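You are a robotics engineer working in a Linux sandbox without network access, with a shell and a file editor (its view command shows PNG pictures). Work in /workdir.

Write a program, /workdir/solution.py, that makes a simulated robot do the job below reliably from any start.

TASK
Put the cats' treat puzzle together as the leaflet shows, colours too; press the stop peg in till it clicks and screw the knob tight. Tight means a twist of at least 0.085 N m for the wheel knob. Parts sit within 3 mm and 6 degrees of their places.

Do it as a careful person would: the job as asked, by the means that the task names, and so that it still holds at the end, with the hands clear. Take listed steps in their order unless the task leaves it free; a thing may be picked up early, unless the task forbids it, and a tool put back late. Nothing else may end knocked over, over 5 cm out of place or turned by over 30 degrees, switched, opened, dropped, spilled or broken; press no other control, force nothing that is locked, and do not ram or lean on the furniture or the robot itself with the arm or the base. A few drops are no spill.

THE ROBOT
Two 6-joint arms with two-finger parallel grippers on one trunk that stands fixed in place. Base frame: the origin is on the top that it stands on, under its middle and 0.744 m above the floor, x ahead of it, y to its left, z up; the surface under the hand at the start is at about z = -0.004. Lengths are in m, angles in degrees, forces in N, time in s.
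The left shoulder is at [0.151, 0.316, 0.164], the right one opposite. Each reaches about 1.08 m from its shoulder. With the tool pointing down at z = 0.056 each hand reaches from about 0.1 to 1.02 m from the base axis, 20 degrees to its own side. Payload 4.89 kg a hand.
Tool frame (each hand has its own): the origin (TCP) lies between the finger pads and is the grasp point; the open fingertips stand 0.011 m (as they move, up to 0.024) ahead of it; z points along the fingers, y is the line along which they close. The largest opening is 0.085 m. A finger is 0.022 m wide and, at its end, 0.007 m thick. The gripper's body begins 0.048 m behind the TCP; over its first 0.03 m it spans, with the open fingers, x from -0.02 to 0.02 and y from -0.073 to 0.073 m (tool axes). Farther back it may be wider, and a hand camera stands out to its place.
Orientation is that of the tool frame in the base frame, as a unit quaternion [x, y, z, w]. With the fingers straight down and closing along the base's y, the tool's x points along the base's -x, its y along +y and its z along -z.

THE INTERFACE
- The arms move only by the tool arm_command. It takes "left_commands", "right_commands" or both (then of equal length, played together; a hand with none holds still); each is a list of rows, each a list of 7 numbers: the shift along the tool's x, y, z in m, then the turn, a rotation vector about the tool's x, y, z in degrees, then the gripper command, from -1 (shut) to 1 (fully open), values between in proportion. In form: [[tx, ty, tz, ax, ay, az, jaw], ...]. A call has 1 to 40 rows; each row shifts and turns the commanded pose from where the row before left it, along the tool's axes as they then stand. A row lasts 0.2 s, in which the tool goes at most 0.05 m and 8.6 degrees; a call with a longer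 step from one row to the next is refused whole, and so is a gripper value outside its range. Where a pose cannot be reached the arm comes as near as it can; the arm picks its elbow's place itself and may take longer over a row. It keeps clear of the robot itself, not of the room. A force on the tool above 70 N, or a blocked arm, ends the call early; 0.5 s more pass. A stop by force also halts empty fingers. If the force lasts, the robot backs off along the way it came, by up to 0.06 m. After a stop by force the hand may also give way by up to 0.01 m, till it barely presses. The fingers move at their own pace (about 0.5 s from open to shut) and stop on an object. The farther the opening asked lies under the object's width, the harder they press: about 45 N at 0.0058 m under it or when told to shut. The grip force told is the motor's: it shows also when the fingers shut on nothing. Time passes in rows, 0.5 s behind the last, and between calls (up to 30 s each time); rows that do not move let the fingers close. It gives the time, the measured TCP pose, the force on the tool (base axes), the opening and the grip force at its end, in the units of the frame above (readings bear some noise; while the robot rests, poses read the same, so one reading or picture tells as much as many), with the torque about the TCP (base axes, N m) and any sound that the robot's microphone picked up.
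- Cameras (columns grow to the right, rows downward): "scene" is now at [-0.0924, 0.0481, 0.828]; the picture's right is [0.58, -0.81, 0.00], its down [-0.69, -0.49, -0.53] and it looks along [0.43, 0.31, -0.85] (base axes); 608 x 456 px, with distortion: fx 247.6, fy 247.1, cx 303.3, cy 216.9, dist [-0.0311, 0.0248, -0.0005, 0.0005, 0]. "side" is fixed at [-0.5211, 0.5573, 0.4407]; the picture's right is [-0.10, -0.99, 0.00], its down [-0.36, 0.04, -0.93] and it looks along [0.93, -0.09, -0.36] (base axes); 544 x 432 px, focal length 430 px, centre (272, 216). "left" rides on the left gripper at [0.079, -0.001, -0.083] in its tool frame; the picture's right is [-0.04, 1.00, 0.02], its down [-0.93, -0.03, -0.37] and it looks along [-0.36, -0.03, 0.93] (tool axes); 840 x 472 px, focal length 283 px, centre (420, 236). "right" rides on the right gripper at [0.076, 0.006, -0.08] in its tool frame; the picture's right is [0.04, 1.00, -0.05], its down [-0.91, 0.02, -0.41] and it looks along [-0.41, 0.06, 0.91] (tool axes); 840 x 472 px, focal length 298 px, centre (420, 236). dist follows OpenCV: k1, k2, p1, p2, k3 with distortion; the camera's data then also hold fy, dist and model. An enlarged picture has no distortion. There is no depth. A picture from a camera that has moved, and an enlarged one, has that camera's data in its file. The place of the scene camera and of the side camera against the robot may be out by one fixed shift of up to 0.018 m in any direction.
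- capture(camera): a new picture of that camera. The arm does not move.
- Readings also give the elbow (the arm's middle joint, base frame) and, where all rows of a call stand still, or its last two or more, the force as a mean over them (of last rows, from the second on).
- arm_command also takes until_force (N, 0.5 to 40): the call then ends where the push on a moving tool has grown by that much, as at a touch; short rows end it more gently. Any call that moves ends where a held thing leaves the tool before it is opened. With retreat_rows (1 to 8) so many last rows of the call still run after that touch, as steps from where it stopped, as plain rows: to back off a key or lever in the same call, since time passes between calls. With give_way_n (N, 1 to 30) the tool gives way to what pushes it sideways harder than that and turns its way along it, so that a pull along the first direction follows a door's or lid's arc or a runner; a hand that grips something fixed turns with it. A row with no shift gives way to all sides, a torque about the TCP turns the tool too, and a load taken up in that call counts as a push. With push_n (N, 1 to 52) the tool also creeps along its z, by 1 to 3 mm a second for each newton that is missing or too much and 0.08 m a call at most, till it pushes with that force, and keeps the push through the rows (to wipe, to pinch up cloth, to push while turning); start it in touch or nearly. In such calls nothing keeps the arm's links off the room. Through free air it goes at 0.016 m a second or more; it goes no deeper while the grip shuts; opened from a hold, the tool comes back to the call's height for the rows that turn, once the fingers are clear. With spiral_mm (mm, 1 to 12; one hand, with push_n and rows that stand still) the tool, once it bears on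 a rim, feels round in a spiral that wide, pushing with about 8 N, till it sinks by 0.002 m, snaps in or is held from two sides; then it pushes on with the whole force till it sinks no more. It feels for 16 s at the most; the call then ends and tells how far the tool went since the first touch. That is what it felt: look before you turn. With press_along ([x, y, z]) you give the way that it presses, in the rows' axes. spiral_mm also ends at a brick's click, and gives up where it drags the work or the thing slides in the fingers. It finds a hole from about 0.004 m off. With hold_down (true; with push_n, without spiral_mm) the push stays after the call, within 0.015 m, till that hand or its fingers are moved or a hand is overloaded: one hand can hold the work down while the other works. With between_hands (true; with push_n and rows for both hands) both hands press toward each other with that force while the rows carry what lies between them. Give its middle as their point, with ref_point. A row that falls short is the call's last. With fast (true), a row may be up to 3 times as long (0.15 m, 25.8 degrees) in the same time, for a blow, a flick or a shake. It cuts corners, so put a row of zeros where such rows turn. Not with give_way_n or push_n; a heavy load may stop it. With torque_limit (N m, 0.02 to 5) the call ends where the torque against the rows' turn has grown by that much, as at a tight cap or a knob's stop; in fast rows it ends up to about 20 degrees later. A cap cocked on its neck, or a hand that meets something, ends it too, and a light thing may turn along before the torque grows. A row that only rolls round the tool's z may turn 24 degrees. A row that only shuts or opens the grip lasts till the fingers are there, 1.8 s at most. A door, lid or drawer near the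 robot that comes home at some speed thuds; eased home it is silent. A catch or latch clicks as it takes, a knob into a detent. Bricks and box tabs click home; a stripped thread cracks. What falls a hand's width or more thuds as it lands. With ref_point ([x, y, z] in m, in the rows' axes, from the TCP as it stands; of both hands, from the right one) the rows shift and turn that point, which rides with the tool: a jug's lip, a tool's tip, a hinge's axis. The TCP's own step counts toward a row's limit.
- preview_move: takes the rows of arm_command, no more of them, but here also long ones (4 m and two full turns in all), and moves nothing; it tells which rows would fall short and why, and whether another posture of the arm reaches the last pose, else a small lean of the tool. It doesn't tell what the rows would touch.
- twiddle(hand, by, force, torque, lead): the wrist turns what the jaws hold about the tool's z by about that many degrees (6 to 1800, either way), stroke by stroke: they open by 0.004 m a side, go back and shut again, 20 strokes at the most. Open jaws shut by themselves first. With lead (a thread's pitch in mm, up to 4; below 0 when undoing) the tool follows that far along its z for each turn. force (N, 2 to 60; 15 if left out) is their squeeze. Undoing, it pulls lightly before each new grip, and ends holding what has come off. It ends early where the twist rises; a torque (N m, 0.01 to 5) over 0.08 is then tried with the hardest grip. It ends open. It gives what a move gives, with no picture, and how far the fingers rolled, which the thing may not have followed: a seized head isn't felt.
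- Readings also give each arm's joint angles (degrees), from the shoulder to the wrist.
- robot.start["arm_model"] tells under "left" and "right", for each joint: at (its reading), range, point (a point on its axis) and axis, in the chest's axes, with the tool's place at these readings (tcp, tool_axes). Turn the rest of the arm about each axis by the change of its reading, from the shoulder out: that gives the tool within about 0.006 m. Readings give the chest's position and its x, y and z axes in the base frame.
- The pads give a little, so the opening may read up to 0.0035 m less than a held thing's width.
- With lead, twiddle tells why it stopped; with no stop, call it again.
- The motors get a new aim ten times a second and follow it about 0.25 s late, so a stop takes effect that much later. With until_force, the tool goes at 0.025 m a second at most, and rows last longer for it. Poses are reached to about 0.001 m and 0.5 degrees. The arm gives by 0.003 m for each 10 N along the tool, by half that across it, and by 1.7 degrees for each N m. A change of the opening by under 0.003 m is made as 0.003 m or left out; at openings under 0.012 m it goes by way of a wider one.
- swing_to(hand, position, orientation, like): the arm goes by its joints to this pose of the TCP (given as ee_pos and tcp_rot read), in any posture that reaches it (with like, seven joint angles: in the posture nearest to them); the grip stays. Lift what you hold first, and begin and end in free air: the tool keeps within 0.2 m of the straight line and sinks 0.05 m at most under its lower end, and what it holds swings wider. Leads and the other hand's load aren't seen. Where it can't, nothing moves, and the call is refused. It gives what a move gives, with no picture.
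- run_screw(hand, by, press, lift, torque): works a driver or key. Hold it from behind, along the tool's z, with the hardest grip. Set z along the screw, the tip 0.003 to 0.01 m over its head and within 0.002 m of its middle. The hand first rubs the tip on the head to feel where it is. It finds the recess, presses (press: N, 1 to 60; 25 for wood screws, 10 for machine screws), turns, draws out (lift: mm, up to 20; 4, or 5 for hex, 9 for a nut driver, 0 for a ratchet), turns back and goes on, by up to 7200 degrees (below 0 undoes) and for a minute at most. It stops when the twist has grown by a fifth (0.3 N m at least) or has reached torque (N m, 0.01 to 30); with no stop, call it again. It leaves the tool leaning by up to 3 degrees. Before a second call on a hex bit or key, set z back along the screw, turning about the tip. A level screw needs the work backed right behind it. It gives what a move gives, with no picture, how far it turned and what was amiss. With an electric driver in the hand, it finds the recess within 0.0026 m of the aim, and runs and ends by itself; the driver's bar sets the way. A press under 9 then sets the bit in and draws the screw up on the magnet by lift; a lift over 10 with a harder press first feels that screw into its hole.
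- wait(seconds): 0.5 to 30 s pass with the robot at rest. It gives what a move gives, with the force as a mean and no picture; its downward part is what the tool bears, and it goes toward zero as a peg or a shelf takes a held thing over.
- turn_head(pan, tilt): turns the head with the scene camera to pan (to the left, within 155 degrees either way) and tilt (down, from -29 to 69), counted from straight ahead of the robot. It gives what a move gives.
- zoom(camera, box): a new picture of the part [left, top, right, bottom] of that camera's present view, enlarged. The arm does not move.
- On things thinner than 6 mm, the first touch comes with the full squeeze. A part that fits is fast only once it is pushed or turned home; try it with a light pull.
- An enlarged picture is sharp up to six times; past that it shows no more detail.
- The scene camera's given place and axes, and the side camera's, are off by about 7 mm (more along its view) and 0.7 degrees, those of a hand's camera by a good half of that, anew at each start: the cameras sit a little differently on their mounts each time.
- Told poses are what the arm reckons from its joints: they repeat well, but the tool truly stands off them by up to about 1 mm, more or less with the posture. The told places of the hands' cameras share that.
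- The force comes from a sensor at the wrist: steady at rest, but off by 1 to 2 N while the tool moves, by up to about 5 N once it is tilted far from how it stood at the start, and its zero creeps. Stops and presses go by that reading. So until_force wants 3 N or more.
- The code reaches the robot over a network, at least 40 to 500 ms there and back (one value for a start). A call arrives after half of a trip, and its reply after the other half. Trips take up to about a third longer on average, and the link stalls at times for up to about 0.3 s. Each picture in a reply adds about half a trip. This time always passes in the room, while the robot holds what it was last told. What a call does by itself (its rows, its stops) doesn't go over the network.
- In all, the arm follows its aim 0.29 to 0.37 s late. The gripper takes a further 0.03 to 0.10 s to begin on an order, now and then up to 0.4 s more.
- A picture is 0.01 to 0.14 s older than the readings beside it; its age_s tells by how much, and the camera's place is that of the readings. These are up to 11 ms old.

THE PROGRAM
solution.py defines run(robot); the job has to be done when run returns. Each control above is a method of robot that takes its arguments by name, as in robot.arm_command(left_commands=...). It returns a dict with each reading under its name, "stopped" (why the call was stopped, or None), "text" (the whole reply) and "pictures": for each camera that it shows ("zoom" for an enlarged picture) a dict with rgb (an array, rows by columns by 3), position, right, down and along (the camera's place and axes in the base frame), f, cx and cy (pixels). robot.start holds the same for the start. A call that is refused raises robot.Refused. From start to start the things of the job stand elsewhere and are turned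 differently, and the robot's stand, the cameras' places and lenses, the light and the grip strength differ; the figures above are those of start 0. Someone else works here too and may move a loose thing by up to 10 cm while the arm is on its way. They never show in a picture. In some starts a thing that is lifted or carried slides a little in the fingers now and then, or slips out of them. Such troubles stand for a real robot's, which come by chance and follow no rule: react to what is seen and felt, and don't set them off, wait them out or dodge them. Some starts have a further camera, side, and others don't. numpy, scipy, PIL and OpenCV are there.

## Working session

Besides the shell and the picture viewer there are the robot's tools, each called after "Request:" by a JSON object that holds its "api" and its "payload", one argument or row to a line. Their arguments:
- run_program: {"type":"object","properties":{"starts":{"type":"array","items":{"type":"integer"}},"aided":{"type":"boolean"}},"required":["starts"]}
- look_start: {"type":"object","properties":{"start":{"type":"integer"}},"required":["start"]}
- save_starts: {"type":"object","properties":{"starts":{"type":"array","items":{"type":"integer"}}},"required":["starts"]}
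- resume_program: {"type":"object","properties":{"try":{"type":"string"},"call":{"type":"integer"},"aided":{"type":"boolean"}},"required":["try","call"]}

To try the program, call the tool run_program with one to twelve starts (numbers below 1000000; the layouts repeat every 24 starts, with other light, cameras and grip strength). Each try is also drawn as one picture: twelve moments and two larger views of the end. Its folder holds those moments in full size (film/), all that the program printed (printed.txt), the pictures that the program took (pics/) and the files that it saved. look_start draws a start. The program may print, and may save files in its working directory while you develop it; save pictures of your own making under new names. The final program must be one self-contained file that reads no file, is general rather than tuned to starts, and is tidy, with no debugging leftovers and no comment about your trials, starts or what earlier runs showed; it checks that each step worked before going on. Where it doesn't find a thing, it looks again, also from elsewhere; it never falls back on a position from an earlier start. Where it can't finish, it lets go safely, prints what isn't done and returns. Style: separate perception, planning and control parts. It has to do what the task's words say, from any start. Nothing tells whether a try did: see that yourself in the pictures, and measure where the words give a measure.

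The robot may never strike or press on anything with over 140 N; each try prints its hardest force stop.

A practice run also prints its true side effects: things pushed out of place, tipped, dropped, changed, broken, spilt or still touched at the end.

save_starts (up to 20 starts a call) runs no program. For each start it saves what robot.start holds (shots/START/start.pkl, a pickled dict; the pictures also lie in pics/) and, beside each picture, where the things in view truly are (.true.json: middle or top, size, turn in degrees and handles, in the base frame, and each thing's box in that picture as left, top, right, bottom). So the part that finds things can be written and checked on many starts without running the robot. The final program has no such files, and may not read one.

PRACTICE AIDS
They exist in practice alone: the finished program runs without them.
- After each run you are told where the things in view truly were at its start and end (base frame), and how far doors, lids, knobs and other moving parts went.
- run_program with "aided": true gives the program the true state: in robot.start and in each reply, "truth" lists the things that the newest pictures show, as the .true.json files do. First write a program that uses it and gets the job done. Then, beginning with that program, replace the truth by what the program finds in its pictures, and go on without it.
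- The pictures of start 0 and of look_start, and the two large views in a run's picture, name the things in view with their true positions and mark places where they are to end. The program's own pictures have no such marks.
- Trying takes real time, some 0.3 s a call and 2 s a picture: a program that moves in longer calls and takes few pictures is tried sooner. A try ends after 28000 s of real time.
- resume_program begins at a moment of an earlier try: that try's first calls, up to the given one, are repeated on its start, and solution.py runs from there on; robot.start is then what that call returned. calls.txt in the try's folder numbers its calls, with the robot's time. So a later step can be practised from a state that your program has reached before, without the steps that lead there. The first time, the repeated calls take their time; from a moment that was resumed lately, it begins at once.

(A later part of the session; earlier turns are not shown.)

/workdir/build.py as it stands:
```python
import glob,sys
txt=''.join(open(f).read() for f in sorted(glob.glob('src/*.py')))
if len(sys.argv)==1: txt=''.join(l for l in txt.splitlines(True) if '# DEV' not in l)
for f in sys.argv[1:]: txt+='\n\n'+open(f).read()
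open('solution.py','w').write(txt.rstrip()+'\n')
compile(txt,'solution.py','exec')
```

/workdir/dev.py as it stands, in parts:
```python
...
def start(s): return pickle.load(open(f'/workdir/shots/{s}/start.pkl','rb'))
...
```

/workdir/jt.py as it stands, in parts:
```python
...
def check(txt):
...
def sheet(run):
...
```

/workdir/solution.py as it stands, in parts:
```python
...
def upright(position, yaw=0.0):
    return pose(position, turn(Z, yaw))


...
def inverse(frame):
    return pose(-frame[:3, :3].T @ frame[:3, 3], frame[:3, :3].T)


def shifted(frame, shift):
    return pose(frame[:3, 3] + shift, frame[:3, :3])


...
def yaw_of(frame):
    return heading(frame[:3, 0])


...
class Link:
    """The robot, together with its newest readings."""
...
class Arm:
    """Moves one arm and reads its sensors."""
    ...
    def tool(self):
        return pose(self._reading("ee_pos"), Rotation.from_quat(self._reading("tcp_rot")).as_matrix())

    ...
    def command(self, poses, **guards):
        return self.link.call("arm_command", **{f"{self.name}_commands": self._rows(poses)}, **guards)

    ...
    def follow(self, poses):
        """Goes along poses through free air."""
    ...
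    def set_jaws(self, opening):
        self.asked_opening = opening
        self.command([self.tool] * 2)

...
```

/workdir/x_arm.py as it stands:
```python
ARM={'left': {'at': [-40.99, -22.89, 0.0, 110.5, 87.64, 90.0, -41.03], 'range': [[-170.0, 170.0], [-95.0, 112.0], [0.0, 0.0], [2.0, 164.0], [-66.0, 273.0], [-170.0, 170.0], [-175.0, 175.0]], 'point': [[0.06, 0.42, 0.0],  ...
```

View /workdir/pics/m.png

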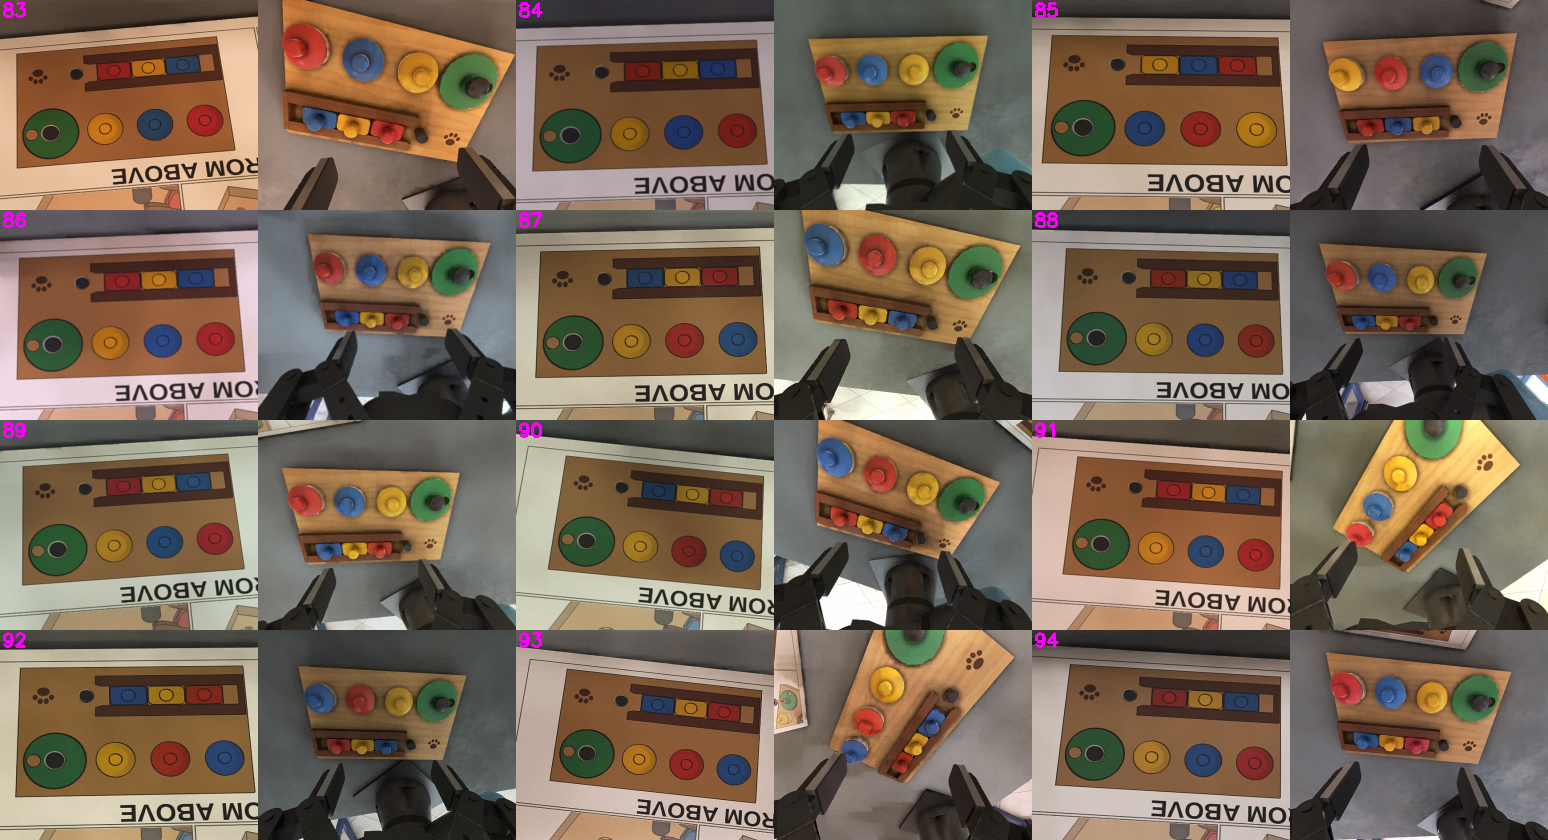

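Request:
{"api": "run_program", "payload": {
  "starts": [95,96,97,98,99,100,101,102,103,104,105,106]
}}

```text
start 95: the program ran to its end; ended at 911 s after 502 calls; force stops 0; side effects: none; picture: runs/040_start95/film.png
truly, at the start (base frame, m): puzzle board middle [0.38, 0.338, 0.024], turned -147.0 degrees; yellow slider middle [0.166, 0.215, 0.014], turned 52.0 degrees; treat cup middle [0.506, 0.49, 0.013], turned -133.0 degrees; yellow dome middle [0.562, 0.551, 0.015], turned -173.0 degrees; blue slider middle [0.045, 0.107, 0.014], turned 33.0 degrees; treat cup middle [0.437, 0.636, 0.013], turned -107.0 degrees; blue dome middle [0.106, 0.305, 0.015], turned -167.0 degrees; red slider middle [0.287, 0.544, 0.014], turned -26.0 degrees; treat cup middle [0.522, 0.702, 0.013], turned -136.0 degrees; red dome middle [0.165, 0.018, 0.015], turned -145.0 degrees; treat wheel middle [0.225, 0.074, 0.007], turned -116.0 degrees; stop peg middle [0.6, 0.751, 0.013], turned -130.0 degrees; wheel knob middle [0.078, -0.044, 0.007], turned -125.0 degrees; puzzle leaflet middle [0.578, 0.142, 0.125], turned -121.0 degrees
truly, at the end (base frame, m): puzzle board middle [0.378, 0.339, 0.024], turned -148.0 degrees; yellow slider middle [0.428, 0.426, 0.039], turned 33.0 degrees; treat cup middle [0.38, 0.291, 0.026], turned -161.0 degrees; yellow dome middle [0.436, 0.326, 0.049], turned 159.0 degrees; blue slider middle [0.389, 0.401, 0.039], turned 31.0 degrees; treat cup middle [0.435, 0.326, 0.026], turned -150.0 degrees; blue dome middle [0.38, 0.29, 0.049], turned 165.0 degrees; red slider middle [0.347, 0.375, 0.039], turned -147.0 degrees; treat cup middle [0.49, 0.36, 0.026], turned -180.0 degrees; red dome middle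 [0.49, 0.36, 0.049], turned 8.0 degrees; treat wheel middle [0.319, 0.254, 0.031], turned -148.0 degrees; stop peg middle [0.304, 0.348, 0.026], turned -140.0 degrees; wheel knob middle [0.319, 0.254, 0.048], turned -10.0 degrees; puzzle leaflet middle [0.578, 0.142, 0.125], turned -121.0 degrees
The puzzle is together.

start 96: the program ran to its end; ended at 1005 s after 618 calls; force stops 0; side effects: none; picture: runs/040_start96/film.png
truly, at the start (base frame, m): puzzle board middle [0.391, 0.407, 0.024], turned -124.0 degrees; blue slider middle [0.18, 0.08, 0.014], turned -177.0 degrees; treat cup middle [0.265, 0.048, 0.011], turned -135.0 degrees; blue dome middle [0.41, 0.684, 0.014], turned -142.0 degrees; yellow slider middle [0.087, 0.276, 0.014], turned -127.0 degrees; treat cup middle [0.668, 0.463, 0.011], turned -104.0 degrees; yellow dome middle [0.698, 0.601, 0.014], turned -134.0 degrees; red slider middle [0.209, 0.256, 0.014], turned -126.0 degrees; treat cup middle [0.453, 0.752, 0.011], turned -126.0 degrees; red dome middle [0.69, 0.765, 0.014], turned -118.0 degrees; treat wheel middle [0.306, 0.181, 0.005], turned -123.0 degrees; stop peg middle [0.516, 0.568, 0.011], turned -106.0 degrees; wheel knob middle [0.044, 0.181, 0.005], turned 173.0 degrees; puzzle leaflet middle [0.56, 0.138, 0.123], turned -141.0 degrees
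truly, at the end (base frame, m): puzzle board middle [0.388, 0.407, 0.024], turned -125.0 degrees; blue slider middle [0.402, 0.518, 0.041], turned -126.0 degrees; treat cup middle [0.412, 0.359, 0.026], turned -94.0 degrees; blue dome middle [0.453, 0.419, 0.053], turned -178.0 degrees; yellow slider middle [0.371, 0.475, 0.041], turned -124.0 degrees; treat cup middle [0.454, 0.419, 0.026], turned -76.0 degrees; yellow dome middle [0.412, 0.359, 0.053], turned -158.0 degrees; red slider middle [0.341, 0.431, 0.041], turned -125.0 degrees; treat cup middle [0.496, 0.479, 0.026], turned -165.0 degrees; red dome middle [0.495, 0.479, 0.053], turned -138.0 degrees; treat wheel middle [0.365, 0.292, 0.032], turned -124.0 degrees; stop peg middle [0.308, 0.384, 0.026], turned -91.0 degrees; wheel knob middle [0.365, 0.293, 0.051], turned 138.0 degrees; puzzle leaflet middle [0.56, 0.138, 0.123], turned -141.0 degrees
yellow slider: the yellow slider slid in the fingers
black knob: no black knob is to be seen
The puzzle is together.

start 97: the program ran to its end; ended at 829 s after 502 calls; force stops 0; side effects: none; picture: runs/040_start97/film.png
truly, at the start (base frame, m): puzzle board middle [0.458, 0.379, 0.023], turned -132.0 degrees; yellow slider middle [0.589, 0.58, 0.013], turned 30.0 degrees; treat cup middle [0.682, 0.596, 0.011], turned -87.0 degrees; yellow dome middle [0.696, 0.691, 0.013], turned -131.0 degrees; blue slider middle [0.482, 0.618, 0.013], turned -58.0 degrees; treat cup middle [0.111, 0.202, 0.011], turned -177.0 degrees; blue dome middle [0.213, 0.225, 0.013], turned -150.0 degrees; red slider middle [0.094, 0.287, 0.013], turned -169.0 degrees; treat cup middle [0.542, 0.714, 0.011], turned -94.0 degrees; red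 dome middle [0.722, 0.502, 0.013], turned -108.0 degrees; treat wheel middle [0.295, 0.158, 0.004], turned -149.0 degrees; stop peg middle [0.184, 0.136, 0.011], turned -119.0 degrees; wheel knob middle [0.114, 0.062, 0.004], turned -132.0 degrees; puzzle leaflet middle [0.702, 0.188, 0.127], turned -126.0 degrees
truly, at the end (base frame, m): puzzle board middle [0.385, 0.437, 0.023], turned -132.0 degrees; yellow slider middle [0.411, 0.546, 0.04], turned 46.0 degrees; treat cup middle [0.5, 0.496, 0.025], turned -88.0 degrees; yellow dome middle [0.451, 0.442, 0.052], turned -141.0 degrees; blue slider middle [0.376, 0.506, 0.04], turned -132.0 degrees; treat cup middle [0.403, 0.386, 0.025], turned -99.0 degrees; blue dome middle [0.403, 0.386, 0.052], turned -116.0 degrees; red slider middle [0.34, 0.467, 0.04], turned -130.0 degrees; treat cup middle [0.451, 0.441, 0.025], turned -121.0 degrees; red dome middle [0.499, 0.495, 0.052], turned -45.0 degrees; treat wheel middle [0.349, 0.325, 0.032], turned -132.0 degrees; stop peg middle [0.302, 0.423, 0.025], turned -36.0 degrees; wheel knob middle [0.349, 0.326, 0.051], turned -176.0 degrees
The puzzle is together.

start 98: the program ran to its end; ended at 746 s after 464 calls; force stops 0; side effects: none; picture: runs/040_start98/film.png
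truly, at the start (base frame, m): puzzle board middle [0.42, 0.414, 0.022], turned -129.0 degrees; blue slider middle [0.212, 0.456, 0.011], turned -179.0 degrees; treat cup middle [0.644, 0.579, 0.009], turned -177.0 degrees; blue dome middle [0.626, 0.515, 0.012], turned -111.0 degrees; yellow slider middle [0.045, 0.182, 0.011], turned 172.0 degrees; treat cup middle [0.457, 0.713, 0.009], turned -108.0 degrees; yellow dome middle [0.383, 0.645, 0.012], turned -118.0 degrees; red slider middle [0.161, 0.351, 0.011], turned -158.0 degrees; treat cup middle [0.536, 0.634, 0.009], turned -132.0 degrees; red dome middle [0.722, 0.641, 0.012], turned -113.0 degrees; treat wheel middle [0.287, 0.166, 0.003], turned -81.0 degrees; stop peg middle [0.204, 0.067, 0.009], turned -147.0 degrees; wheel knob middle [0.02, 0.109, 0.003], turned -159.0 degrees; puzzle leaflet middle [0.72, 0.299, 0.118], turned -123.0 degrees
truly, at the end (base frame, m): puzzle board middle [0.419, 0.414, 0.022], turned -129.0 degrees; blue slider middle [0.442, 0.524, 0.039], turned -131.0 degrees; treat cup middle [0.532, 0.476, 0.024], turned 174.0 degrees; blue dome middle [0.485, 0.42, 0.051], turned -120.0 degrees; yellow slider middle [0.408, 0.483, 0.039], turned -131.0 degrees; treat cup middle [0.439, 0.363, 0.024], turned -148.0 degrees; yellow dome middle [0.439, 0.363, 0.051], turned -173.0 degrees; red slider middle [0.374, 0.442, 0.039], turned -128.0 degrees; treat cup middle [0.486, 0.42, 0.024], turned -158.0 degrees; red dome middle [0.532, 0.476, 0.051], turned -123.0 degrees; treat wheel middle [0.387, 0.301, 0.03], turned -130.0 degrees; stop peg middle [0.337, 0.397, 0.024], turned -53.0 degrees; wheel knob middle [0.387, 0.301, 0.049], turned 65.0 degrees
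The puzzle is together.

start 99: the program ran to its end; ended at 890 s after 537 calls; force stops 0; side effects: none; picture: runs/040_start99/film.png
truly, at the start (base frame, m): puzzle board middle [0.359, 0.333, 0.025], turned -127.0 degrees; blue slider middle [0.36, 0.662, 0.015], turned 146.0 degrees; treat cup middle [0.585, 0.653, 0.013], turned -159.0 degrees; blue dome middle [0.194, 0.123, 0.015], turned -120.0 degrees; yellow slider middle [0.026, 0.194, 0.015], turned -148.0 degrees; treat cup middle [0.567, 0.465, 0.013], turned -127.0 degrees; yellow dome middle [0.308, 0.571, 0.015], turned -145.0 degrees; red slider middle [0.167, 0.211, 0.015], turned -32.0 degrees; treat cup middle [0.517, 0.671, 0.013], turned -125.0 degrees; red dome middle [0.427, 0.609, 0.015], turned -137.0 degrees; treat wheel middle [0.277, 0.119, 0.007], turned -138.0 degrees; stop peg middle [0.111, 0.16, 0.013], turned -165.0 degrees; wheel knob middle [0.066, 0.068, 0.006], turned -87.0 degrees; puzzle leaflet middle [0.571, 0.122, 0.132], turned -139.0 degrees
truly, at the end (base frame, m): puzzle board middle [0.356, 0.333, 0.025], turned -127.0 degrees; blue slider middle [0.375, 0.443, 0.042], turned 52.0 degrees; treat cup middle [0.378, 0.284, 0.027], turned 161.0 degrees; blue dome middle [0.422, 0.342, 0.054], turned -69.0 degrees; yellow slider middle [0.343, 0.401, 0.042], turned -128.0 degrees; treat cup middle [0.422, 0.342, 0.027], turned -135.0 degrees; yellow dome middle [0.378, 0.283, 0.054], turned 149.0 degrees; red slider middle [0.311, 0.36, 0.042], turned 52.0 degrees; treat cup middle [0.466, 0.399, 0.027], turned -145.0 degrees; red dome middle [0.466, 0.399, 0.054], turned -164.0 degrees; treat wheel middle [0.329, 0.22, 0.034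], turned -127.0 degrees; stop peg middle [0.276, 0.313, 0.028], turned -65.0 degrees; wheel knob middle [0.329, 0.22, 0.053], turned 29.0 degrees; puzzle leaflet middle [0.571, 0.122, 0.132], turned -139.0 degrees
green wheel: the left arm stopped short: stopped in row 5 (left hand): the held thing left the tool; the commanded pose is now the measured one
green wheel: the green wheel slipped out of the fingers
The puzzle is together.

start 100: the program ran to its end; ended at 709 s after 486 calls; force stops 0; side effects: none; picture: runs/040_start100/film.png
truly, at the start (base frame, m): puzzle board middle [0.39, 0.313, 0.02], turned -126.0 degrees; blue slider middle [0.436, 0.684, 0.011], turned -75.0 degrees; treat cup middle [0.38, 0.532, 0.009], turned -107.0 degrees; blue dome middle [0.608, 0.474, 0.012], turned -106.0 degrees; yellow slider middle [0.149, 0.027, 0.011], turned -134.0 degrees; treat cup middle [0.177, 0.299, 0.009], turned -113.0 degrees; yellow dome middle [0.581, 0.623, 0.012], turned -117.0 degrees; red slider middle [0.18, 0.142, 0.011], turned -29.0 degrees; treat cup middle [0.48, 0.767, 0.009], turned -151.0 degrees; red dome middle [0.586, 0.771, 0.012], turned -132.0 degrees; treat wheel middle [0.29, 0.138, 0.004], turned -142.0 degrees; stop peg middle [0.107, 0.171, 0.009], turned -96.0 degrees; wheel knob middle [0.014, 0.168, 0.003], turned -156.0 degrees; puzzle leaflet middle [0.699, 0.24, 0.133], turned -118.0 degrees
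truly, at the end (base frame, m): puzzle board middle [0.389, 0.314, 0.02], turned -127.0 degrees; blue slider middle [0.404, 0.414, 0.036], turned -129.0 degrees; treat cup middle [0.409, 0.27, 0.022], turned -157.0 degrees; blue dome middle [0.448, 0.322, 0.046], turned -114.0 degrees; yellow slider middle [0.376, 0.375, 0.036], turned 55.0 degrees; treat cup middle [0.488, 0.376, 0.022], turned -71.0 degrees; yellow dome middle [0.409, 0.27, 0.046], turned -155.0 degrees; red slider middle [0.348, 0.336, 0.036], turned 54.0 degrees; treat cup middle [0.448, 0.323, 0.022], turned 158.0 degrees; red dome middle [0.487, 0.376, 0.046], turned -169.0 degrees; treat wheel middle [0.366, 0.212, 0.028], turned -126.0 degrees; stop peg middle [0.316, 0.295, 0.023], turned -1.0 degrees; wheel knob middle [0.366, 0.211, 0.045], turned -45.0 degrees
red slider: the red slider is not where it was
The puzzle is together.

start 101: the program ran to its end; ended at 801 s after 496 calls; force stops 0; side effects: none; picture: runs/040_start101/film.png
truly, at the start (base frame, m): puzzle board middle [0.298, 0.266, 0.02], turned -133.0 degrees; red slider middle [0.416, 0.44, 0.011], turned 172.0 degrees; treat cup middle [0.229, 0.38, 0.009], turned -93.0 degrees; red dome middle [0.614, 0.485, 0.011], turned -141.0 degrees; yellow slider middle [-0.097, 0.132, 0.011], turned 177.0 degrees; treat cup middle [0.375, 0.525, 0.009], turned -129.0 degrees; yellow dome middle [0.464, 0.549, 0.011], turned -86.0 degrees; blue slider middle [0.136, 0.008, 0.011], turned 88.0 degrees; treat cup middle [0.107, 0.268, 0.009], turned -151.0 degrees; blue dome middle [0.538, 0.383, 0.011], turned -95.0 degrees; treat wheel middle [0.228, -0.031, 0.003], turned -133.0 degrees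; stop peg middle [0.031, 0.081, 0.009], turned -150.0 degrees; wheel knob middle [0.009, -0.103, 0.003], turned -134.0 degrees; puzzle leaflet middle [0.538, 0.136, 0.121], turned -138.0 degrees
truly, at the end (base frame, m): puzzle board middle [0.296, 0.267, 0.02], turned -134.0 degrees; red slider middle [0.324, 0.364, 0.035], turned 46.0 degrees; treat cup middle [0.355, 0.268, 0.022], turned -47.0 degrees; red dome middle [0.355, 0.269, 0.046], turned 170.0 degrees; yellow slider middle [0.291, 0.329, 0.035], turned -134.0 degrees; treat cup middle [0.401, 0.315, 0.022], turned -171.0 degrees; yellow dome middle [0.31, 0.222, 0.046], turned -130.0 degrees; blue slider middle [0.258, 0.296, 0.035], turned -133.0 degrees; treat cup middle [0.31, 0.222, 0.022], turned -105.0 degrees; blue dome middle [0.401, 0.316, 0.046], turned -109.0 degrees; treat wheel middle [0.26, 0.169, 0.028], turned -134.0 degrees; stop peg middle [0.222, 0.257, 0.022], turned 43.0 degrees; wheel knob middle [0.26, 0.169, 0.045], turned -13.0 degrees; puzzle leaflet middle [0.538, 0.136, 0.121], turned -138.0 degrees
red dome: the left arm stopped short: stopped in row 4 (left hand): the held thing left the tool; the commanded pose is now the measured one
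red dome: the red dome slipped out of the fingers
The puzzle is together.

start 102: the program ran to its end; ended at 823 s after 484 calls; force stops 0; side effects: none; picture: runs/040_start102/film.png
truly, at the start (base frame, m): puzzle board middle [0.359, 0.313, 0.023], turned -122.0 degrees; blue slider middle [0.18, 0.18, 0.014], turned -119.0 degrees; treat cup middle [0.426, 0.616, 0.012], turned -170.0 degrees; blue dome middle [0.545, 0.488, 0.014], turned -138.0 degrees; yellow slider middle [0.07, 0.097, 0.014], turned -140.0 degrees; treat cup middle [0.572, 0.792, 0.012], turned -130.0 degrees; yellow dome middle [0.276, 0.58, 0.014], turned -154.0 degrees; red slider middle [0.054, 0.233, 0.014], turned -100.0 degrees; treat cup middle [0.525, 0.601, 0.012], turned -155.0 degrees; red dome middle [0.478, 0.55, 0.014], turned -114.0 degrees; treat wheel middle [0.254, 0.103, 0.006], turned -121.0 degrees; stop peg middle [0.091, 0.181, 0.012], turned -157.0 degrees; wheel knob middle [0.185, 0.064, 0.005], turned -105.0 degrees; puzzle leaflet middle [0.587, 0.154, 0.13], turned -128.0 degrees
truly, at the end (base frame, m): puzzle board middle [0.354, 0.315, 0.023], turned -124.0 degrees; blue slider middle [0.367, 0.42, 0.04], turned -124.0 degrees; treat cup middle [0.455, 0.384, 0.026], turned 156.0 degrees; blue dome middle [0.416, 0.326, 0.051], turned -156.0 degrees; yellow slider middle [0.337, 0.379, 0.04], turned -126.0 degrees; treat cup middle [0.378, 0.269, 0.026], turned -178.0 degrees; yellow dome middle [0.378, 0.269, 0.051], turned 144.0 degrees; red slider middle [0.31, 0.337, 0.04], turned 54.0 degrees; treat cup middle [0.417, 0.326, 0.026], turned -175.0 degrees; red dome middle [0.454, 0.384, 0.051], turned -134.0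 degrees; treat wheel middle [0.335, 0.206, 0.032], turned -124.0 degrees; stop peg middle [0.279, 0.291, 0.026], turned 174.0 degrees; wheel knob middle [0.335, 0.206, 0.05], turned 80.0 degrees; puzzle leaflet middle [0.587, 0.154, 0.13], turned -128.0 degrees
The puzzle is together.

start 103: the program ran to its end; ended at 856 s after 513 calls; force stops 0; side effects: none; picture: runs/040_start103/film.png
truly, at the start (base frame, m): puzzle board middle [0.252, 0.257, 0.024], turned -126.0 degrees; blue slider middle [0.519, 0.53, 0.015], turned 44.0 degrees; treat cup middle [-0.025, 0.108, 0.013], turned -100.0 degrees; blue dome middle [0.349, 0.423, 0.015], turned -126.0 degrees; yellow slider middle [0.297, 0.554, 0.015], turned 16.0 degrees; treat cup middle [0.031, -0.121, 0.013], turned -159.0 degrees; yellow dome middle [0.478, 0.391, 0.015], turned -140.0 degrees; red slider middle [0.404, 0.486, 0.015], turned 5.0 degrees; treat cup middle [0.095, 0.067, 0.013], turned -105.0 degrees; red dome middle [0.396, 0.58, 0.015], turned -150.0 degrees; treat wheel middle [0.156, -0.043, 0.007], turned -124.0 degrees; stop peg middle [-0.095, -0.022, 0.013], turned -156.0 degrees; wheel knob middle [0.045, -0.21, 0.007], turned -106.0 degrees; puzzle leaflet middle [0.457, -0.026, 0.142], turned -141.0 degrees
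truly, at the end (base frame, m): puzzle board middle [0.249, 0.257, 0.024], turned -127.0 degrees; blue slider middle [0.265, 0.36, 0.04], turned 53.0 degrees; treat cup middle [0.309, 0.265, 0.026], turned -66.0 degrees; blue dome middle [0.31, 0.266, 0.051], turned -162.0 degrees; yellow slider middle [0.235, 0.32, 0.04], turned -127.0 degrees; treat cup middle [0.35, 0.319, 0.026], turned -127.0 degrees; yellow dome middle [0.269, 0.211, 0.051], turned -178.0 degrees; red slider middle [0.207, 0.281, 0.04], turned -127.0 degrees; treat cup middle [0.269, 0.211, 0.026], turned -11.0 degrees; red dome middle [0.35, 0.32, 0.051], turned 174.0 degrees; treat wheel middle [0.225, 0.152, 0.032], turned -127.0 degrees; stop peg middle [0.175, 0.238, 0.026], turned -78.0 degrees; wheel knob middle [0.225, 0.152, 0.049], turned 69.0 degrees
steel cup: the left arm stopped short: stopped in row 8 (left hand): the held thing left the tool; the commanded pose is now the measured one
steel cup: the steel cup slipped out of the fingers
steel cup: the steel cup is not where it was
The puzzle is together.

start 104: the program ran to its end; ended at 795 s after 517 calls; force stops 0; side effects: none; picture: runs/040_start104/film.png
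truly, at the start (base frame, m): puzzle board middle [0.405, 0.387, 0.02], turned -129.0 degrees; red slider middle [0.4, 0.681, 0.009], turned 19.0 degrees; treat cup middle [0.299, 0.571, 0.007], turned -143.0 degrees; red dome middle [0.576, 0.848, 0.01], turned -89.0 degrees; yellow slider middle [0.11, 0.304, 0.009], turned -158.0 degrees; treat cup middle [0.146, 0.203, 0.007], turned -79.0 degrees; yellow dome middle [0.592, 0.654, 0.01], turned -129.0 degrees; blue slider middle [0.254, 0.215, 0.009], turned -132.0 degrees; treat cup middle [0.518, 0.676, 0.007], turned -136.0 degrees; blue dome middle [0.543, 0.595, 0.01], turned -124.0 degrees; treat wheel middle [0.326, 0.161, 0.001], turned -135.0 degrees; stop peg middle [0.187, 0.161, 0.007], turned -119.0 degrees; wheel knob middle [0.088, 0.055, 0.0], turned -136.0 degrees; puzzle leaflet middle [0.579, 0.181, 0.127], turned -130.0 degrees
truly, at the end (base frame, m): puzzle board middle [0.403, 0.387, 0.02], turned -130.0 degrees; red slider middle [0.427, 0.499, 0.037], turned 50.0 degrees; treat cup middle [0.519, 0.45, 0.022], turned 178.0 degrees; red dome middle [0.47, 0.393, 0.049], turned -114.0 degrees; yellow slider middle [0.392, 0.458, 0.037], turned -131.0 degrees; treat cup middle [0.422, 0.336, 0.022], turned -14.0 degrees; yellow dome middle [0.422, 0.336, 0.049], turned -154.0 degrees; blue slider middle [0.357, 0.417, 0.037], turned -131.0 degrees; treat cup middle [0.47, 0.394, 0.022], turned -162.0 degrees; blue dome middle [0.518, 0.45, 0.049], turned -132.0 degrees; treat wheel middle [0.369, 0.273, 0.028], turned -130.0 degrees; stop peg middle [0.319, 0.371, 0.022], turned -30.0 degrees; wheel knob middle [0.369, 0.273, 0.048], turned -152.0 degrees; puzzle leaflet middle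 [0.579, 0.181, 0.127], turned -130.0 degrees
red slider: the red slider is not where it was
The puzzle is together.

start 105: the program ran to its end; ended at 804 s after 476 calls; force stops 0; side effects: none; picture: runs/040_start105/film.png
truly, at the start (base frame, m): puzzle board middle [0.466, 0.305, 0.023], turned -115.0 degrees; blue slider middle [0.554, 0.691, 0.014], turned 93.0 degrees; treat cup middle [0.609, 0.477, 0.012], turned -152.0 degrees; blue dome middle [0.101, 0.108, 0.014], turned -103.0 degrees; yellow slider middle [0.603, 0.636, 0.014], turned 41.0 degrees; treat cup middle [0.497, 0.608, 0.012], turned -179.0 degrees; yellow dome middle [0.427, 0.58, 0.014], turned -131.0 degrees; red slider middle [0.087, 0.26, 0.014], turned -146.0 degrees; treat cup middle [0.244, 0.174, 0.012], turned -161.0 degrees; red dome middle [0.645, 0.754, 0.014], turned -153.0 degrees; treat wheel middle [0.301, 0.123, 0.006], turned -171.0 degrees; stop peg middle [0.269, 0.036, 0.012], turned -155.0 degrees; wheel knob middle [0.171, 0.057, 0.005], turned -110.0 degrees; puzzle leaflet middle [0.658, 0.145, 0.135], turned -131.0 degrees
truly, at the end (base frame, m): puzzle board middle [0.47, 0.305, 0.023], turned -119.0 degrees; blue slider middle [0.471, 0.408, 0.039], turned 61.0 degrees; treat cup middle [0.563, 0.381, 0.025], turned -166.0 degrees; blue dome middle [0.528, 0.321, 0.05], turned -28.0 degrees; yellow slider middle [0.448, 0.365, 0.039], turned 60.0 degrees; treat cup middle [0.496, 0.263, 0.025], turned 135.0 degrees; yellow dome middle [0.496, 0.262, 0.05], turned 170.0 degrees; red slider middle [0.425, 0.322, 0.039], turned -119.0 degrees; treat cup middle [0.529, 0.322, 0.025], turned -131.0 degrees; red dome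 middle [0.563, 0.38, 0.05], turned 160.0 degrees; treat wheel middle [0.46, 0.197, 0.031], turned -119.0 degrees; stop peg middle [0.399, 0.275, 0.026], turned -54.0 degrees; wheel knob middle [0.46, 0.197, 0.049], turned 98.0 degrees
The puzzle is together.

start 106: the program ran to its end; ended at 961 s after 579 calls; force stops 0; side effects: none; picture: runs/040_start106/film.png
truly, at the start (base frame, m): puzzle board middle [0.245, 0.055, 0.019], turned -90.0 degrees; red slider middle [0.048, -0.106, 0.01], turned -82.0 degrees; treat cup middle [0.268, 0.502, 0.008], turned -124.0 degrees; red dome middle [0.337, 0.256, 0.011], turned -136.0 degrees; blue slider middle [0.182, -0.189, 0.01], turned -79.0 degrees; treat cup middle [0.208, 0.307, 0.008], turned -101.0 degrees; blue dome middle [0.264, -0.183, 0.011], turned -72.0 degrees; yellow slider middle [0.105, 0.178, 0.01], turned -101.0 degrees; treat cup middle [0.211, 0.402, 0.008], turned -68.0 degrees; yellow dome middle [0.239, -0.252, 0.011], turned -132.0 degrees; treat wheel middle [0.35, -0.218, 0.003], turned -104.0 degrees; stop peg middle [0.364, 0.4, 0.008], turned -119.0 degrees; wheel knob middle [0.08, -0.292, 0.002], turned -92.0 degrees; puzzle leaflet middle [0.606, 0.056, 0.128], turned -90.0 degrees
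truly, at the end (base frame, m): puzzle board middle [0.244, 0.056, 0.019], turned -90.0 degrees; red slider middle [0.197, 0.146, 0.035], turned -92.0 degrees; treat cup middle [0.288, 0.164, 0.022], turned 176.0 degrees; red dome middle [0.288, 0.098, 0.046], turned -166.0 degrees; blue slider middle [0.197, 0.098, 0.035], turned -90.0 degrees; treat cup middle [0.288, 0.032, 0.022], turned -102.0 degrees; blue dome middle [0.287, 0.032, 0.046], turned -55.0 degrees; yellow slider middle [0.197, 0.05, 0.035], turned -89.0 degrees; treat cup middle [0.287, 0.098, 0.022], turned -95.0 degrees; yellow dome middle [0.287, 0.164, 0.046], turned -103.0 degrees; treat wheel middle [0.287, -0.041, 0.027], turned -91.0 degrees; stop peg middle [0.197, -0.003, 0.022], turned 128.0 degrees; wheel knob middle [0.287, -0.041, 0.044], turned 49.0 degrees
green wheel: the green wheel sits off its place
The puzzle is together.
```

```bash
cd /workdir; grep -h -o 'heard: [a-z ,]*' runs/03*/log.txt | sort | uniq -c
```

```text
     58 heard: snap
      1 heard: thud
```

```bash
cd /workdir && python3 - <<'E'
from jt import *
check('''
95 ybr 378 339 24 -148;428 426 39 33;380 291 26;436 326 49;389 401 39 31;435 326 26;380 290 49;347 375 39 -147;490 360 26;490 360 49;319 254 31 -148;304 348 26;319 254 48
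96 byr 388 407 24 -125;402 518 41 -126;412 359 26;453 419 53;371 475 41 -124;454 419 26;412 359 53;341 431 41 -125;496 479 26;495 479 53;365 292 32 -124;308 384 26;365 293 51
97 ybr 385 437 23 -132;411 546 40 46;500 496 25;451 442 52;376 506 40 -132;403 386 25;403 386 52;340 467 40 -130;451 441 25;499 495 52;349 325 32 -132;302 423 25;349 326 51
98 byr 419 414 22 -129;442 524 39 -131;532 476 24;485 420 51;408 483 39 -131;439 363 24;439 363 51;374 442 39 -128;486 420 24;532 476 51;387 301 30 -130;337 397 24;387 301 49
99 byr 356 333 25 -127;375 443 42 52;378 284 27;422 342 54;343 401 42 -128;422 342 27;378 283 54;311 360 42 52;466 399 27;466 399 54;329 220 34 -127;276 313 28;329 220 53
100 byr 389 314 20 -127;404 414 36 -129;409 270 22;448 322 46;376 375 36 55;488 376 22;409 270 46;348 336 36 54;448 323 22;487 376 46;366 212 28 -126;316 295 23;366 211 45
101 ryb 296 267 20 -134;324 364 35 46;355 268 22;355 269 46;291 329 35 -134;401 315 22;310 222 46;258 296 35 -133;310 222 22;401 316 46;260 169 28 -134;222 257 22;260 169 45
102 byr 354 315 23 -124;367 420 40 -124;455 384 26;416 326 51;337 379 40 -126;378 269 26;378 269 51;310 337 40 54;417 326 26;454 384 51;335 206 32 -124;279 291 26;335 206 50
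103 byr 249 257 24 -127;265 360 40 53;309 265 26;310 266 51;235 320 40 -127;350 319 26;269 211 51;207 281 40 -127;269 211 26;350 320 51;225 152 32 -127;175 238 26;225 152 49
104 ryb 403 387 20 -130;427 499 37 50;519 450 22;470 393 49;392 458 37 -131;422 336 22;422 336 49;357 417 37 -131;470 394 22;518 450 49;369 273 28 -130;319 371 22;369 273 48
105 byr 470 305 23 -119;471 408 39 61;563 381 25;528 321 50;448 365 39 60;496 263 25;496 262 50;425 322 39 -119;529 322 25;563 380 50;460 197 31 -119;399 275 26;460 197 49
106 rby 244 56 19 -90;197 146 35 -92;288 164 22;288 98 46;197 98 35 -90;288 32 22;287 32 46;197 50 35 -89;287 98 22;287 164 46;287 -41 27 -91;197 -3 22;287 -41 44
''')
sheet('040')
E
```

```text
95 slider 1.7 z-0.2 1° | peg 0.3 z-0.1 | cup 0.5 z-0.1 | dome 1.4 z-1.4 | wheel 0.4 z-0.6 0° | knob 0.4 z-0.3 ybr/ryb
96 slider 0.9 z-0.2 1° | peg 0.3 z-0.4 | cup 0.3 z-0.4 | dome 0.9 z-0.8 | wheel 1.0 z-0.6 1° | knob 0.5 z-0.5 byr/rby
97 slider 0.9 z-0.3 2° | peg 0.2 z-0.4 | cup 0.4 z-0.4 | dome 1.6 z-0.9 | wheel 0.6 z+0.3 0° | knob 0.4 z+0.4 ybr/ryb
98 slider 0.5 z-0.3 2° | peg 0.1 z-0.4 | cup 0.7 z-0.4 | dome 0.7 z-0.9 | wheel 0.1 z-0.7 0° | knob 0.1 z-0.6 byr/rby
99 slider 1.0 z-0.1 1° | peg 0.2 z+0.7 | cup 0.5 z-0.3 | dome 0.8 z-0.6 | wheel 0.2 z+0.4 0° | knob 0.2 z+0.7 byr/rby
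100 slider 1.3 z+0.5 3° | peg 0.2 z+0.9 | cup 0.4 z-0.1 | dome 0.9 z-0.8 | wheel 0.6 z+0.2 0° | knob 0.4 z+0.2 byr/rby
101 slider 1.0 z-0.4 1° | peg 0.6 z-0.1 | cup 1.2 z-0.1 | dome 1.2 z-0.6 | wheel 0.1 z+0.3 0° | knob 0.1 z+0.4 ryb/bry
102 slider 1.3 z+0.7 2° | peg 0.3 z+0.8 | cup 0.8 z+0.8 | dome 1.1 z-0.2 | wheel 0.2 z+0.8 0° | knob 0.2 z+1.0 byr/rby
103 slider 2.1 z+0.2 0° | peg 0.3 z-0.2 | cup 0.5 z-0.2 | dome 1.1 z-0.3 | wheel 0.4 z+0.1 0° | knob 0.4 z-0.2 byr/rby
104 slider 0.5 z-0.6 1° | peg 0.2 z-0.4 | cup 1.1 z-0.4 | dome 0.9 z-1.4 | wheel 0.1 z-0.8 0° | knob 0.1 z-0.1 ryb/bry
105 slider 1.4 z-0.0 1° | peg 1.2 z+0.8 | cup 0.8 z-0.2 | dome 1.8 z-0.7 | wheel 0.2 z-0.0 0° | knob 0.2 z+0.5 byr/rby
106 slider 1.0 z+0.4 2° | peg 0.2 z+0.9 | cup 0.9 z+0.9 | dome 0.8 z+0.1 | wheel 0.1 z+0.2 1° | knob 0.1 z+0.2 rby/yrb
```

View /workdir/pics/m.png

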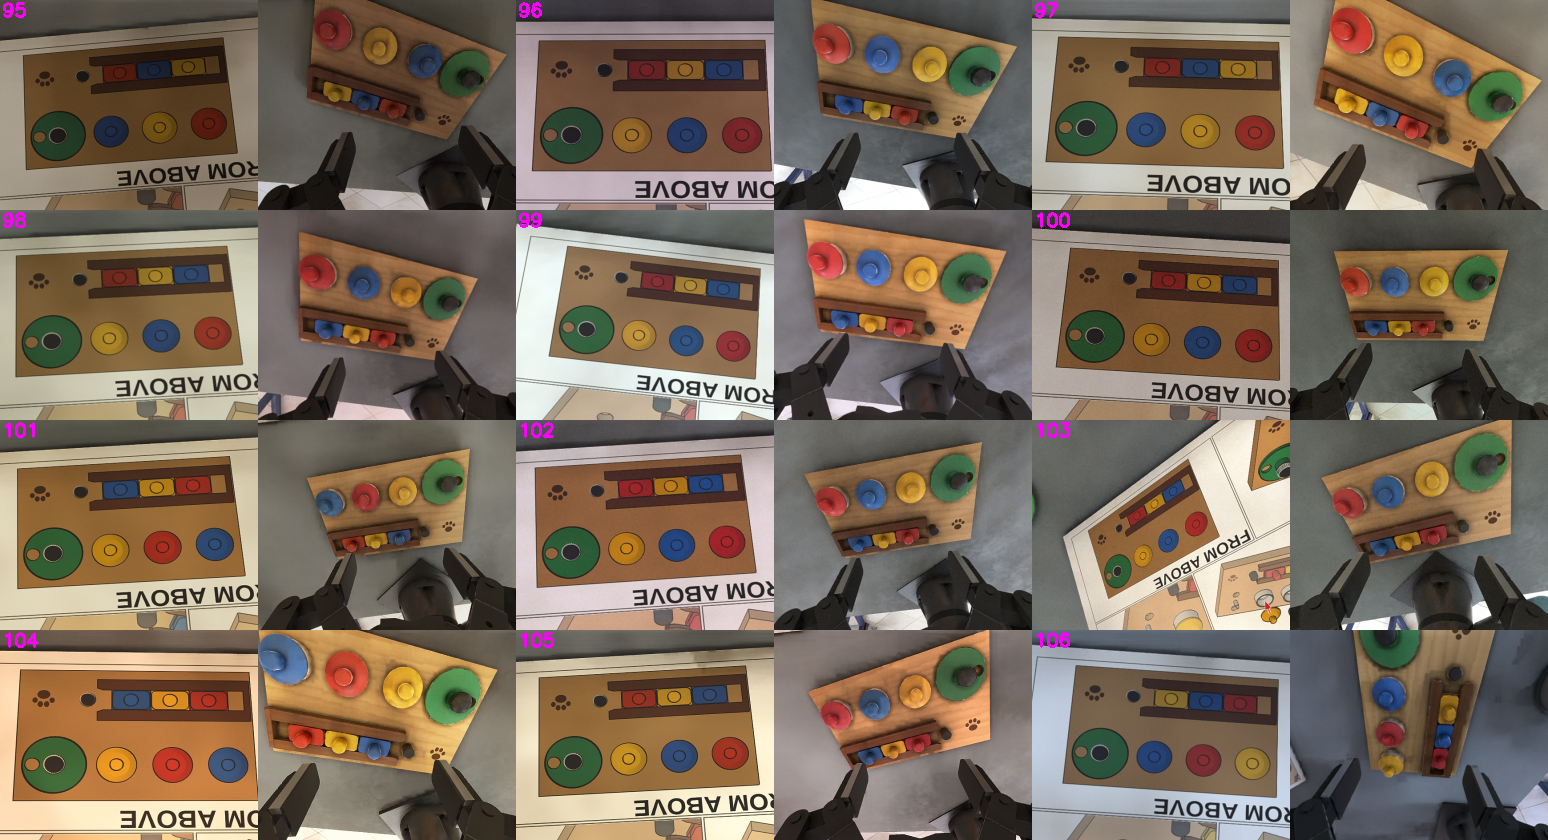

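View /workdir/runs/040_start97/film.png

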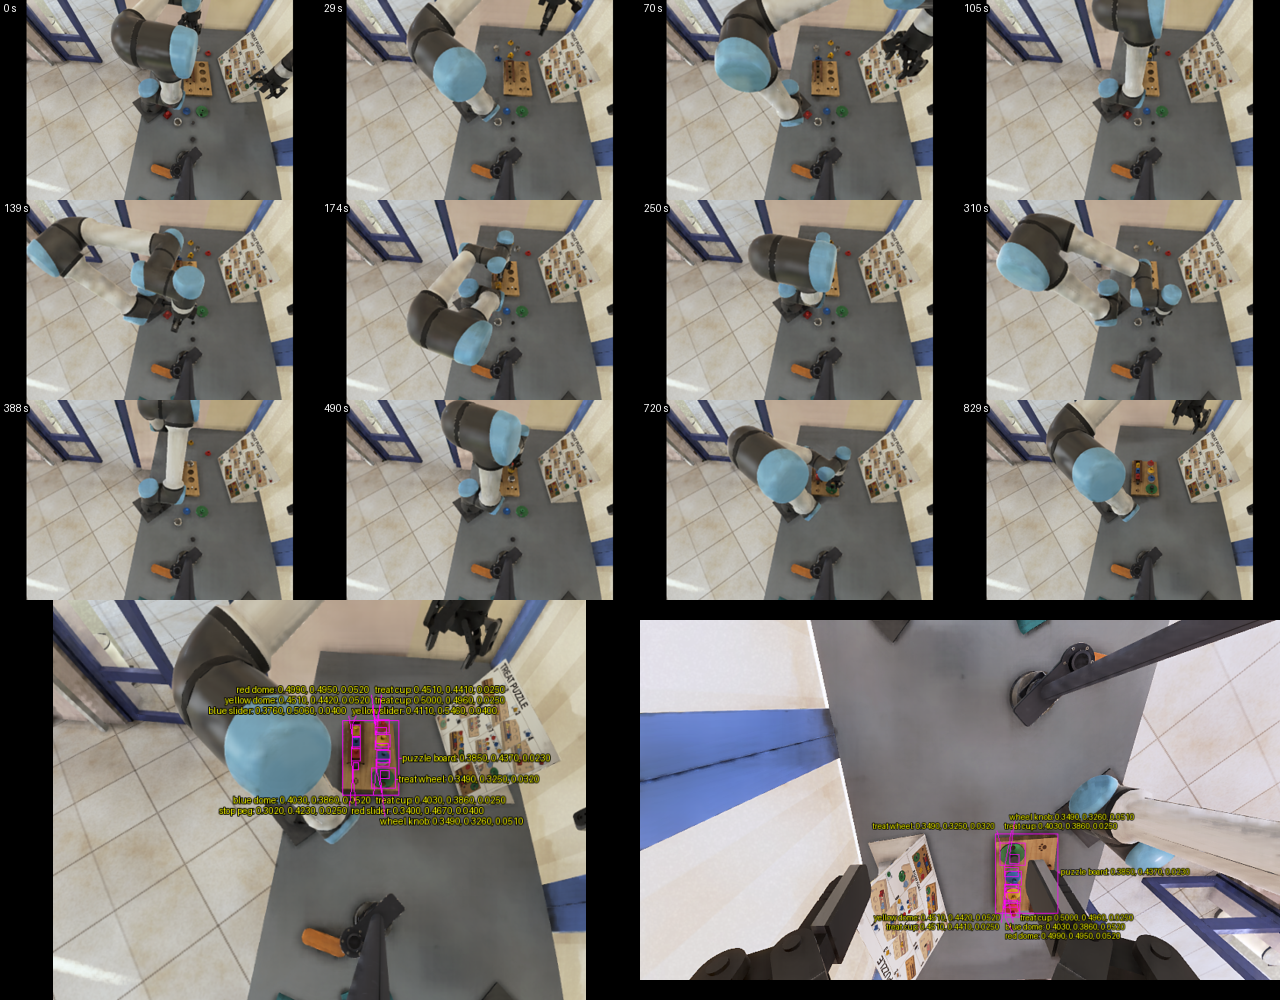

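```bash
cd /workdir && for s in 040_start100 040_start105 039_start92; do n=$(grep twiddle runs/$s/calls.txt | tail -1 | cut -d' ' -f1); echo $s; sed -n "${n},$((n+5))p" runs/$s/calls.txt | tr '\n' ';'; echo; done; cat > x_test.py <<'E'
def run(robot):
    robot.start.setdefault('arm_model',ARM)
    link=Link(robot);arm=Arm(link,'left');arm.asked_opening=arm.opening
    free=arm.torque;print(arm.tool[:3,3],arm.opening,'free torque',round(free,3))
    arm.set_jaws(0.018);t0=arm.tool;out=[]
    for k in range(14):
        arm.command([arm.tool@upright(0*Z,-0.6)]*2)
        out.append((round(float(yaw_of(inverse(t0)@arm.tool)),1),round(float(free-arm.torque),2)))
    print(out)
    arm.set_jaws(0.04);arm.follow([shifted(arm.tool,Z*0.04)])
E
python3 build.py x_arm.py x_test.py
```

```text
040_start100
460 674.2 s twiddle;461 676.3 s arm_command;462 682.3 s arm_command;463 683.7 s arm_command;464 685.4 s arm_command;465 685.5 s preview_move;
040_start105
447 766.0 s twiddle;448 767.6 s arm_command;449 770.3 s arm_command;450 771.7 s arm_command;451 773.5 s arm_command;452 773.6 s preview_move;
039_start92
437 710.8 s twiddle;438 712.1 s arm_command;439 721.6 s arm_command;440 722.7 s arm_command;441 724.5 s arm_command;442 724.7 s preview_move;
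```

Request:
{"api": "resume_program", "payload": {
  "try": "040_start100",
  "call": 463
}}

```text
start 100: the program ran to its end; ended at 703 s after 17 calls; force stops 0; side effects: none; picture: runs/041_start100/film.png
truly, at the start (base frame, m): puzzle board middle [0.39, 0.313, 0.02], turned -126.0 degrees; blue slider middle [0.436, 0.684, 0.011], turned -75.0 degrees; treat cup middle [0.38, 0.532, 0.009], turned -107.0 degrees; blue dome middle [0.608, 0.474, 0.012], turned -106.0 degrees; yellow slider middle [0.149, 0.027, 0.011], turned -134.0 degrees; treat cup middle [0.177, 0.299, 0.009], turned -113.0 degrees; yellow dome middle [0.581, 0.623, 0.012], turned -117.0 degrees; red slider middle [0.18, 0.142, 0.011], turned -29.0 degrees; treat cup middle [0.48, 0.767, 0.009], turned -151.0 degrees; red dome middle [0.586, 0.771, 0.012], turned -132.0 degrees; treat wheel middle [0.29, 0.138, 0.004], turned -142.0 degrees; stop peg middle [0.107, 0.171, 0.009], turned -96.0 degrees; wheel knob middle [0.014, 0.168, 0.003], turned -156.0 degrees; puzzle leaflet middle [0.699, 0.24, 0.133], turned -118.0 degrees
truly, at the end (base frame, m): puzzle board middle [0.389, 0.314, 0.02], turned -127.0 degrees; blue slider middle [0.404, 0.414, 0.036], turned -129.0 degrees; treat cup middle [0.409, 0.27, 0.022], turned -157.0 degrees; blue dome middle [0.447, 0.322, 0.046], turned -114.0 degrees; yellow slider middle [0.375, 0.375, 0.036], turned 55.0 degrees; treat cup middle [0.488, 0.375, 0.022], turned -71.0 degrees; yellow dome middle [0.409, 0.27, 0.046], turned -155.0 degrees; red slider middle [0.348, 0.336, 0.036], turned 54.0 degrees; treat cup middle [0.448, 0.323, 0.022], turned 158.0 degrees; red dome middle [0.487, 0.375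, 0.046], turned -169.0 degrees; treat wheel middle [0.366, 0.212, 0.028], turned -126.0 degrees; stop peg middle [0.316, 0.295, 0.023], turned -1.0 degrees; wheel knob middle [0.365, 0.211, 0.045], turned -37.0 degrees; puzzle leaflet middle [0.699, 0.24, 0.133], turned -118.0 degrees
[0.3666 0.2116 0.0635] 0.0331 free torque 0.021
[(-0.3, 0.11), (-0.9, 0.11), (-1.5, 0.11), (-2.1, 0.12), (-2.7, 0.1), (-3.3, 0.11), (-4.0, 0.11), (-4.6, 0.12), (-5.2, 0.12), (-5.8, 0.11), (-6.4, 0.12), (-6.9, 0.11), (-7.5, 0.1), (-8.2, 0.11)]
```

Request:
{"api": "resume_program", "payload": {
  "try": "039_start92",
  "call": 440
}}

```text
start 92: the program ran to its end; ended at 744 s after 17 calls; force stops 0; side effects: none; picture: runs/042_start92/film.png
truly, at the start (base frame, m): puzzle board middle [0.27, 0.299, 0.017], turned -134.0 degrees; red slider middle [0.446, 0.422, 0.008], turned 136.0 degrees; treat cup middle [0.177, 0.093, 0.006], turned -81.0 degrees; red dome middle [0.421, 0.491, 0.008], turned -134.0 degrees; yellow slider middle [0.239, 0.578, 0.008], turned 108.0 degrees; treat cup middle [0.09, -0.025, 0.006], turned -134.0 degrees; yellow dome middle [0.041, 0.084, 0.008], turned -161.0 degrees; blue slider middle [0.522, 0.623, 0.008], turned 129.0 degrees; treat cup middle [0.35, 0.533, 0.006], turned -83.0 degrees; blue dome middle [0.392, 0.645, 0.008], turned -127.0 degrees; treat wheel middle [0.293, 0.028, 0.0], turned -124.0 degrees; stop peg middle [0.151, -0.071, 0.006], turned -152.0 degrees; wheel knob middle [0.088, -0.164, 0.0], turned -114.0 degrees; puzzle leaflet middle [0.606, 0.147, 0.135], turned -119.0 degrees
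truly, at the end (base frame, m): puzzle board middle [0.268, 0.299, 0.017], turned -135.0 degrees; red slider middle [0.297, 0.394, 0.032], turned 44.0 degrees; treat cup middle [0.373, 0.345, 0.019], turned -52.0 degrees; red dome middle [0.327, 0.298, 0.043], turned -164.0 degrees; yellow slider middle [0.263, 0.361, 0.032], turned 45.0 degrees; treat cup middle [0.282, 0.253, 0.019], turned -117.0 degrees; yellow dome middle [0.282, 0.253, 0.043], turned -101.0 degrees; blue slider middle [0.231, 0.328, 0.032], turned 45.0 degrees; treat cup middle [0.327, 0.299, 0.019], turned -127.0 degrees; blue dome middle [0.372, 0.346, 0.043], turned -171.0 degrees; treat wheel middle [0.231, 0.203, 0.024], turned -135.0 degrees; stop peg middle [0.195, 0.291, 0.019], turned -98.0 degrees; wheel knob middle [0.231, 0.203, 0.041], turned 78.0 degrees; puzzle leaflet middle [0.606, 0.147, 0.135], turned -119.0 degrees
[0.2314 0.203  0.0593] 0.0333 free torque 0.006
[(-0.3, 0.13), (-0.7, 0.13), (-1.6, 0.13), (-1.9, 0.14), (-2.5, 0.14), (-3.3, 0.13), (-3.7, 0.13), (-4.5, 0.13), (-5.0, 0.13), (-5.5, 0.14), (-6.2, 0.13), (-6.7, 0.13), (-7.4, 0.12), (-8.0, 0.12)]
```

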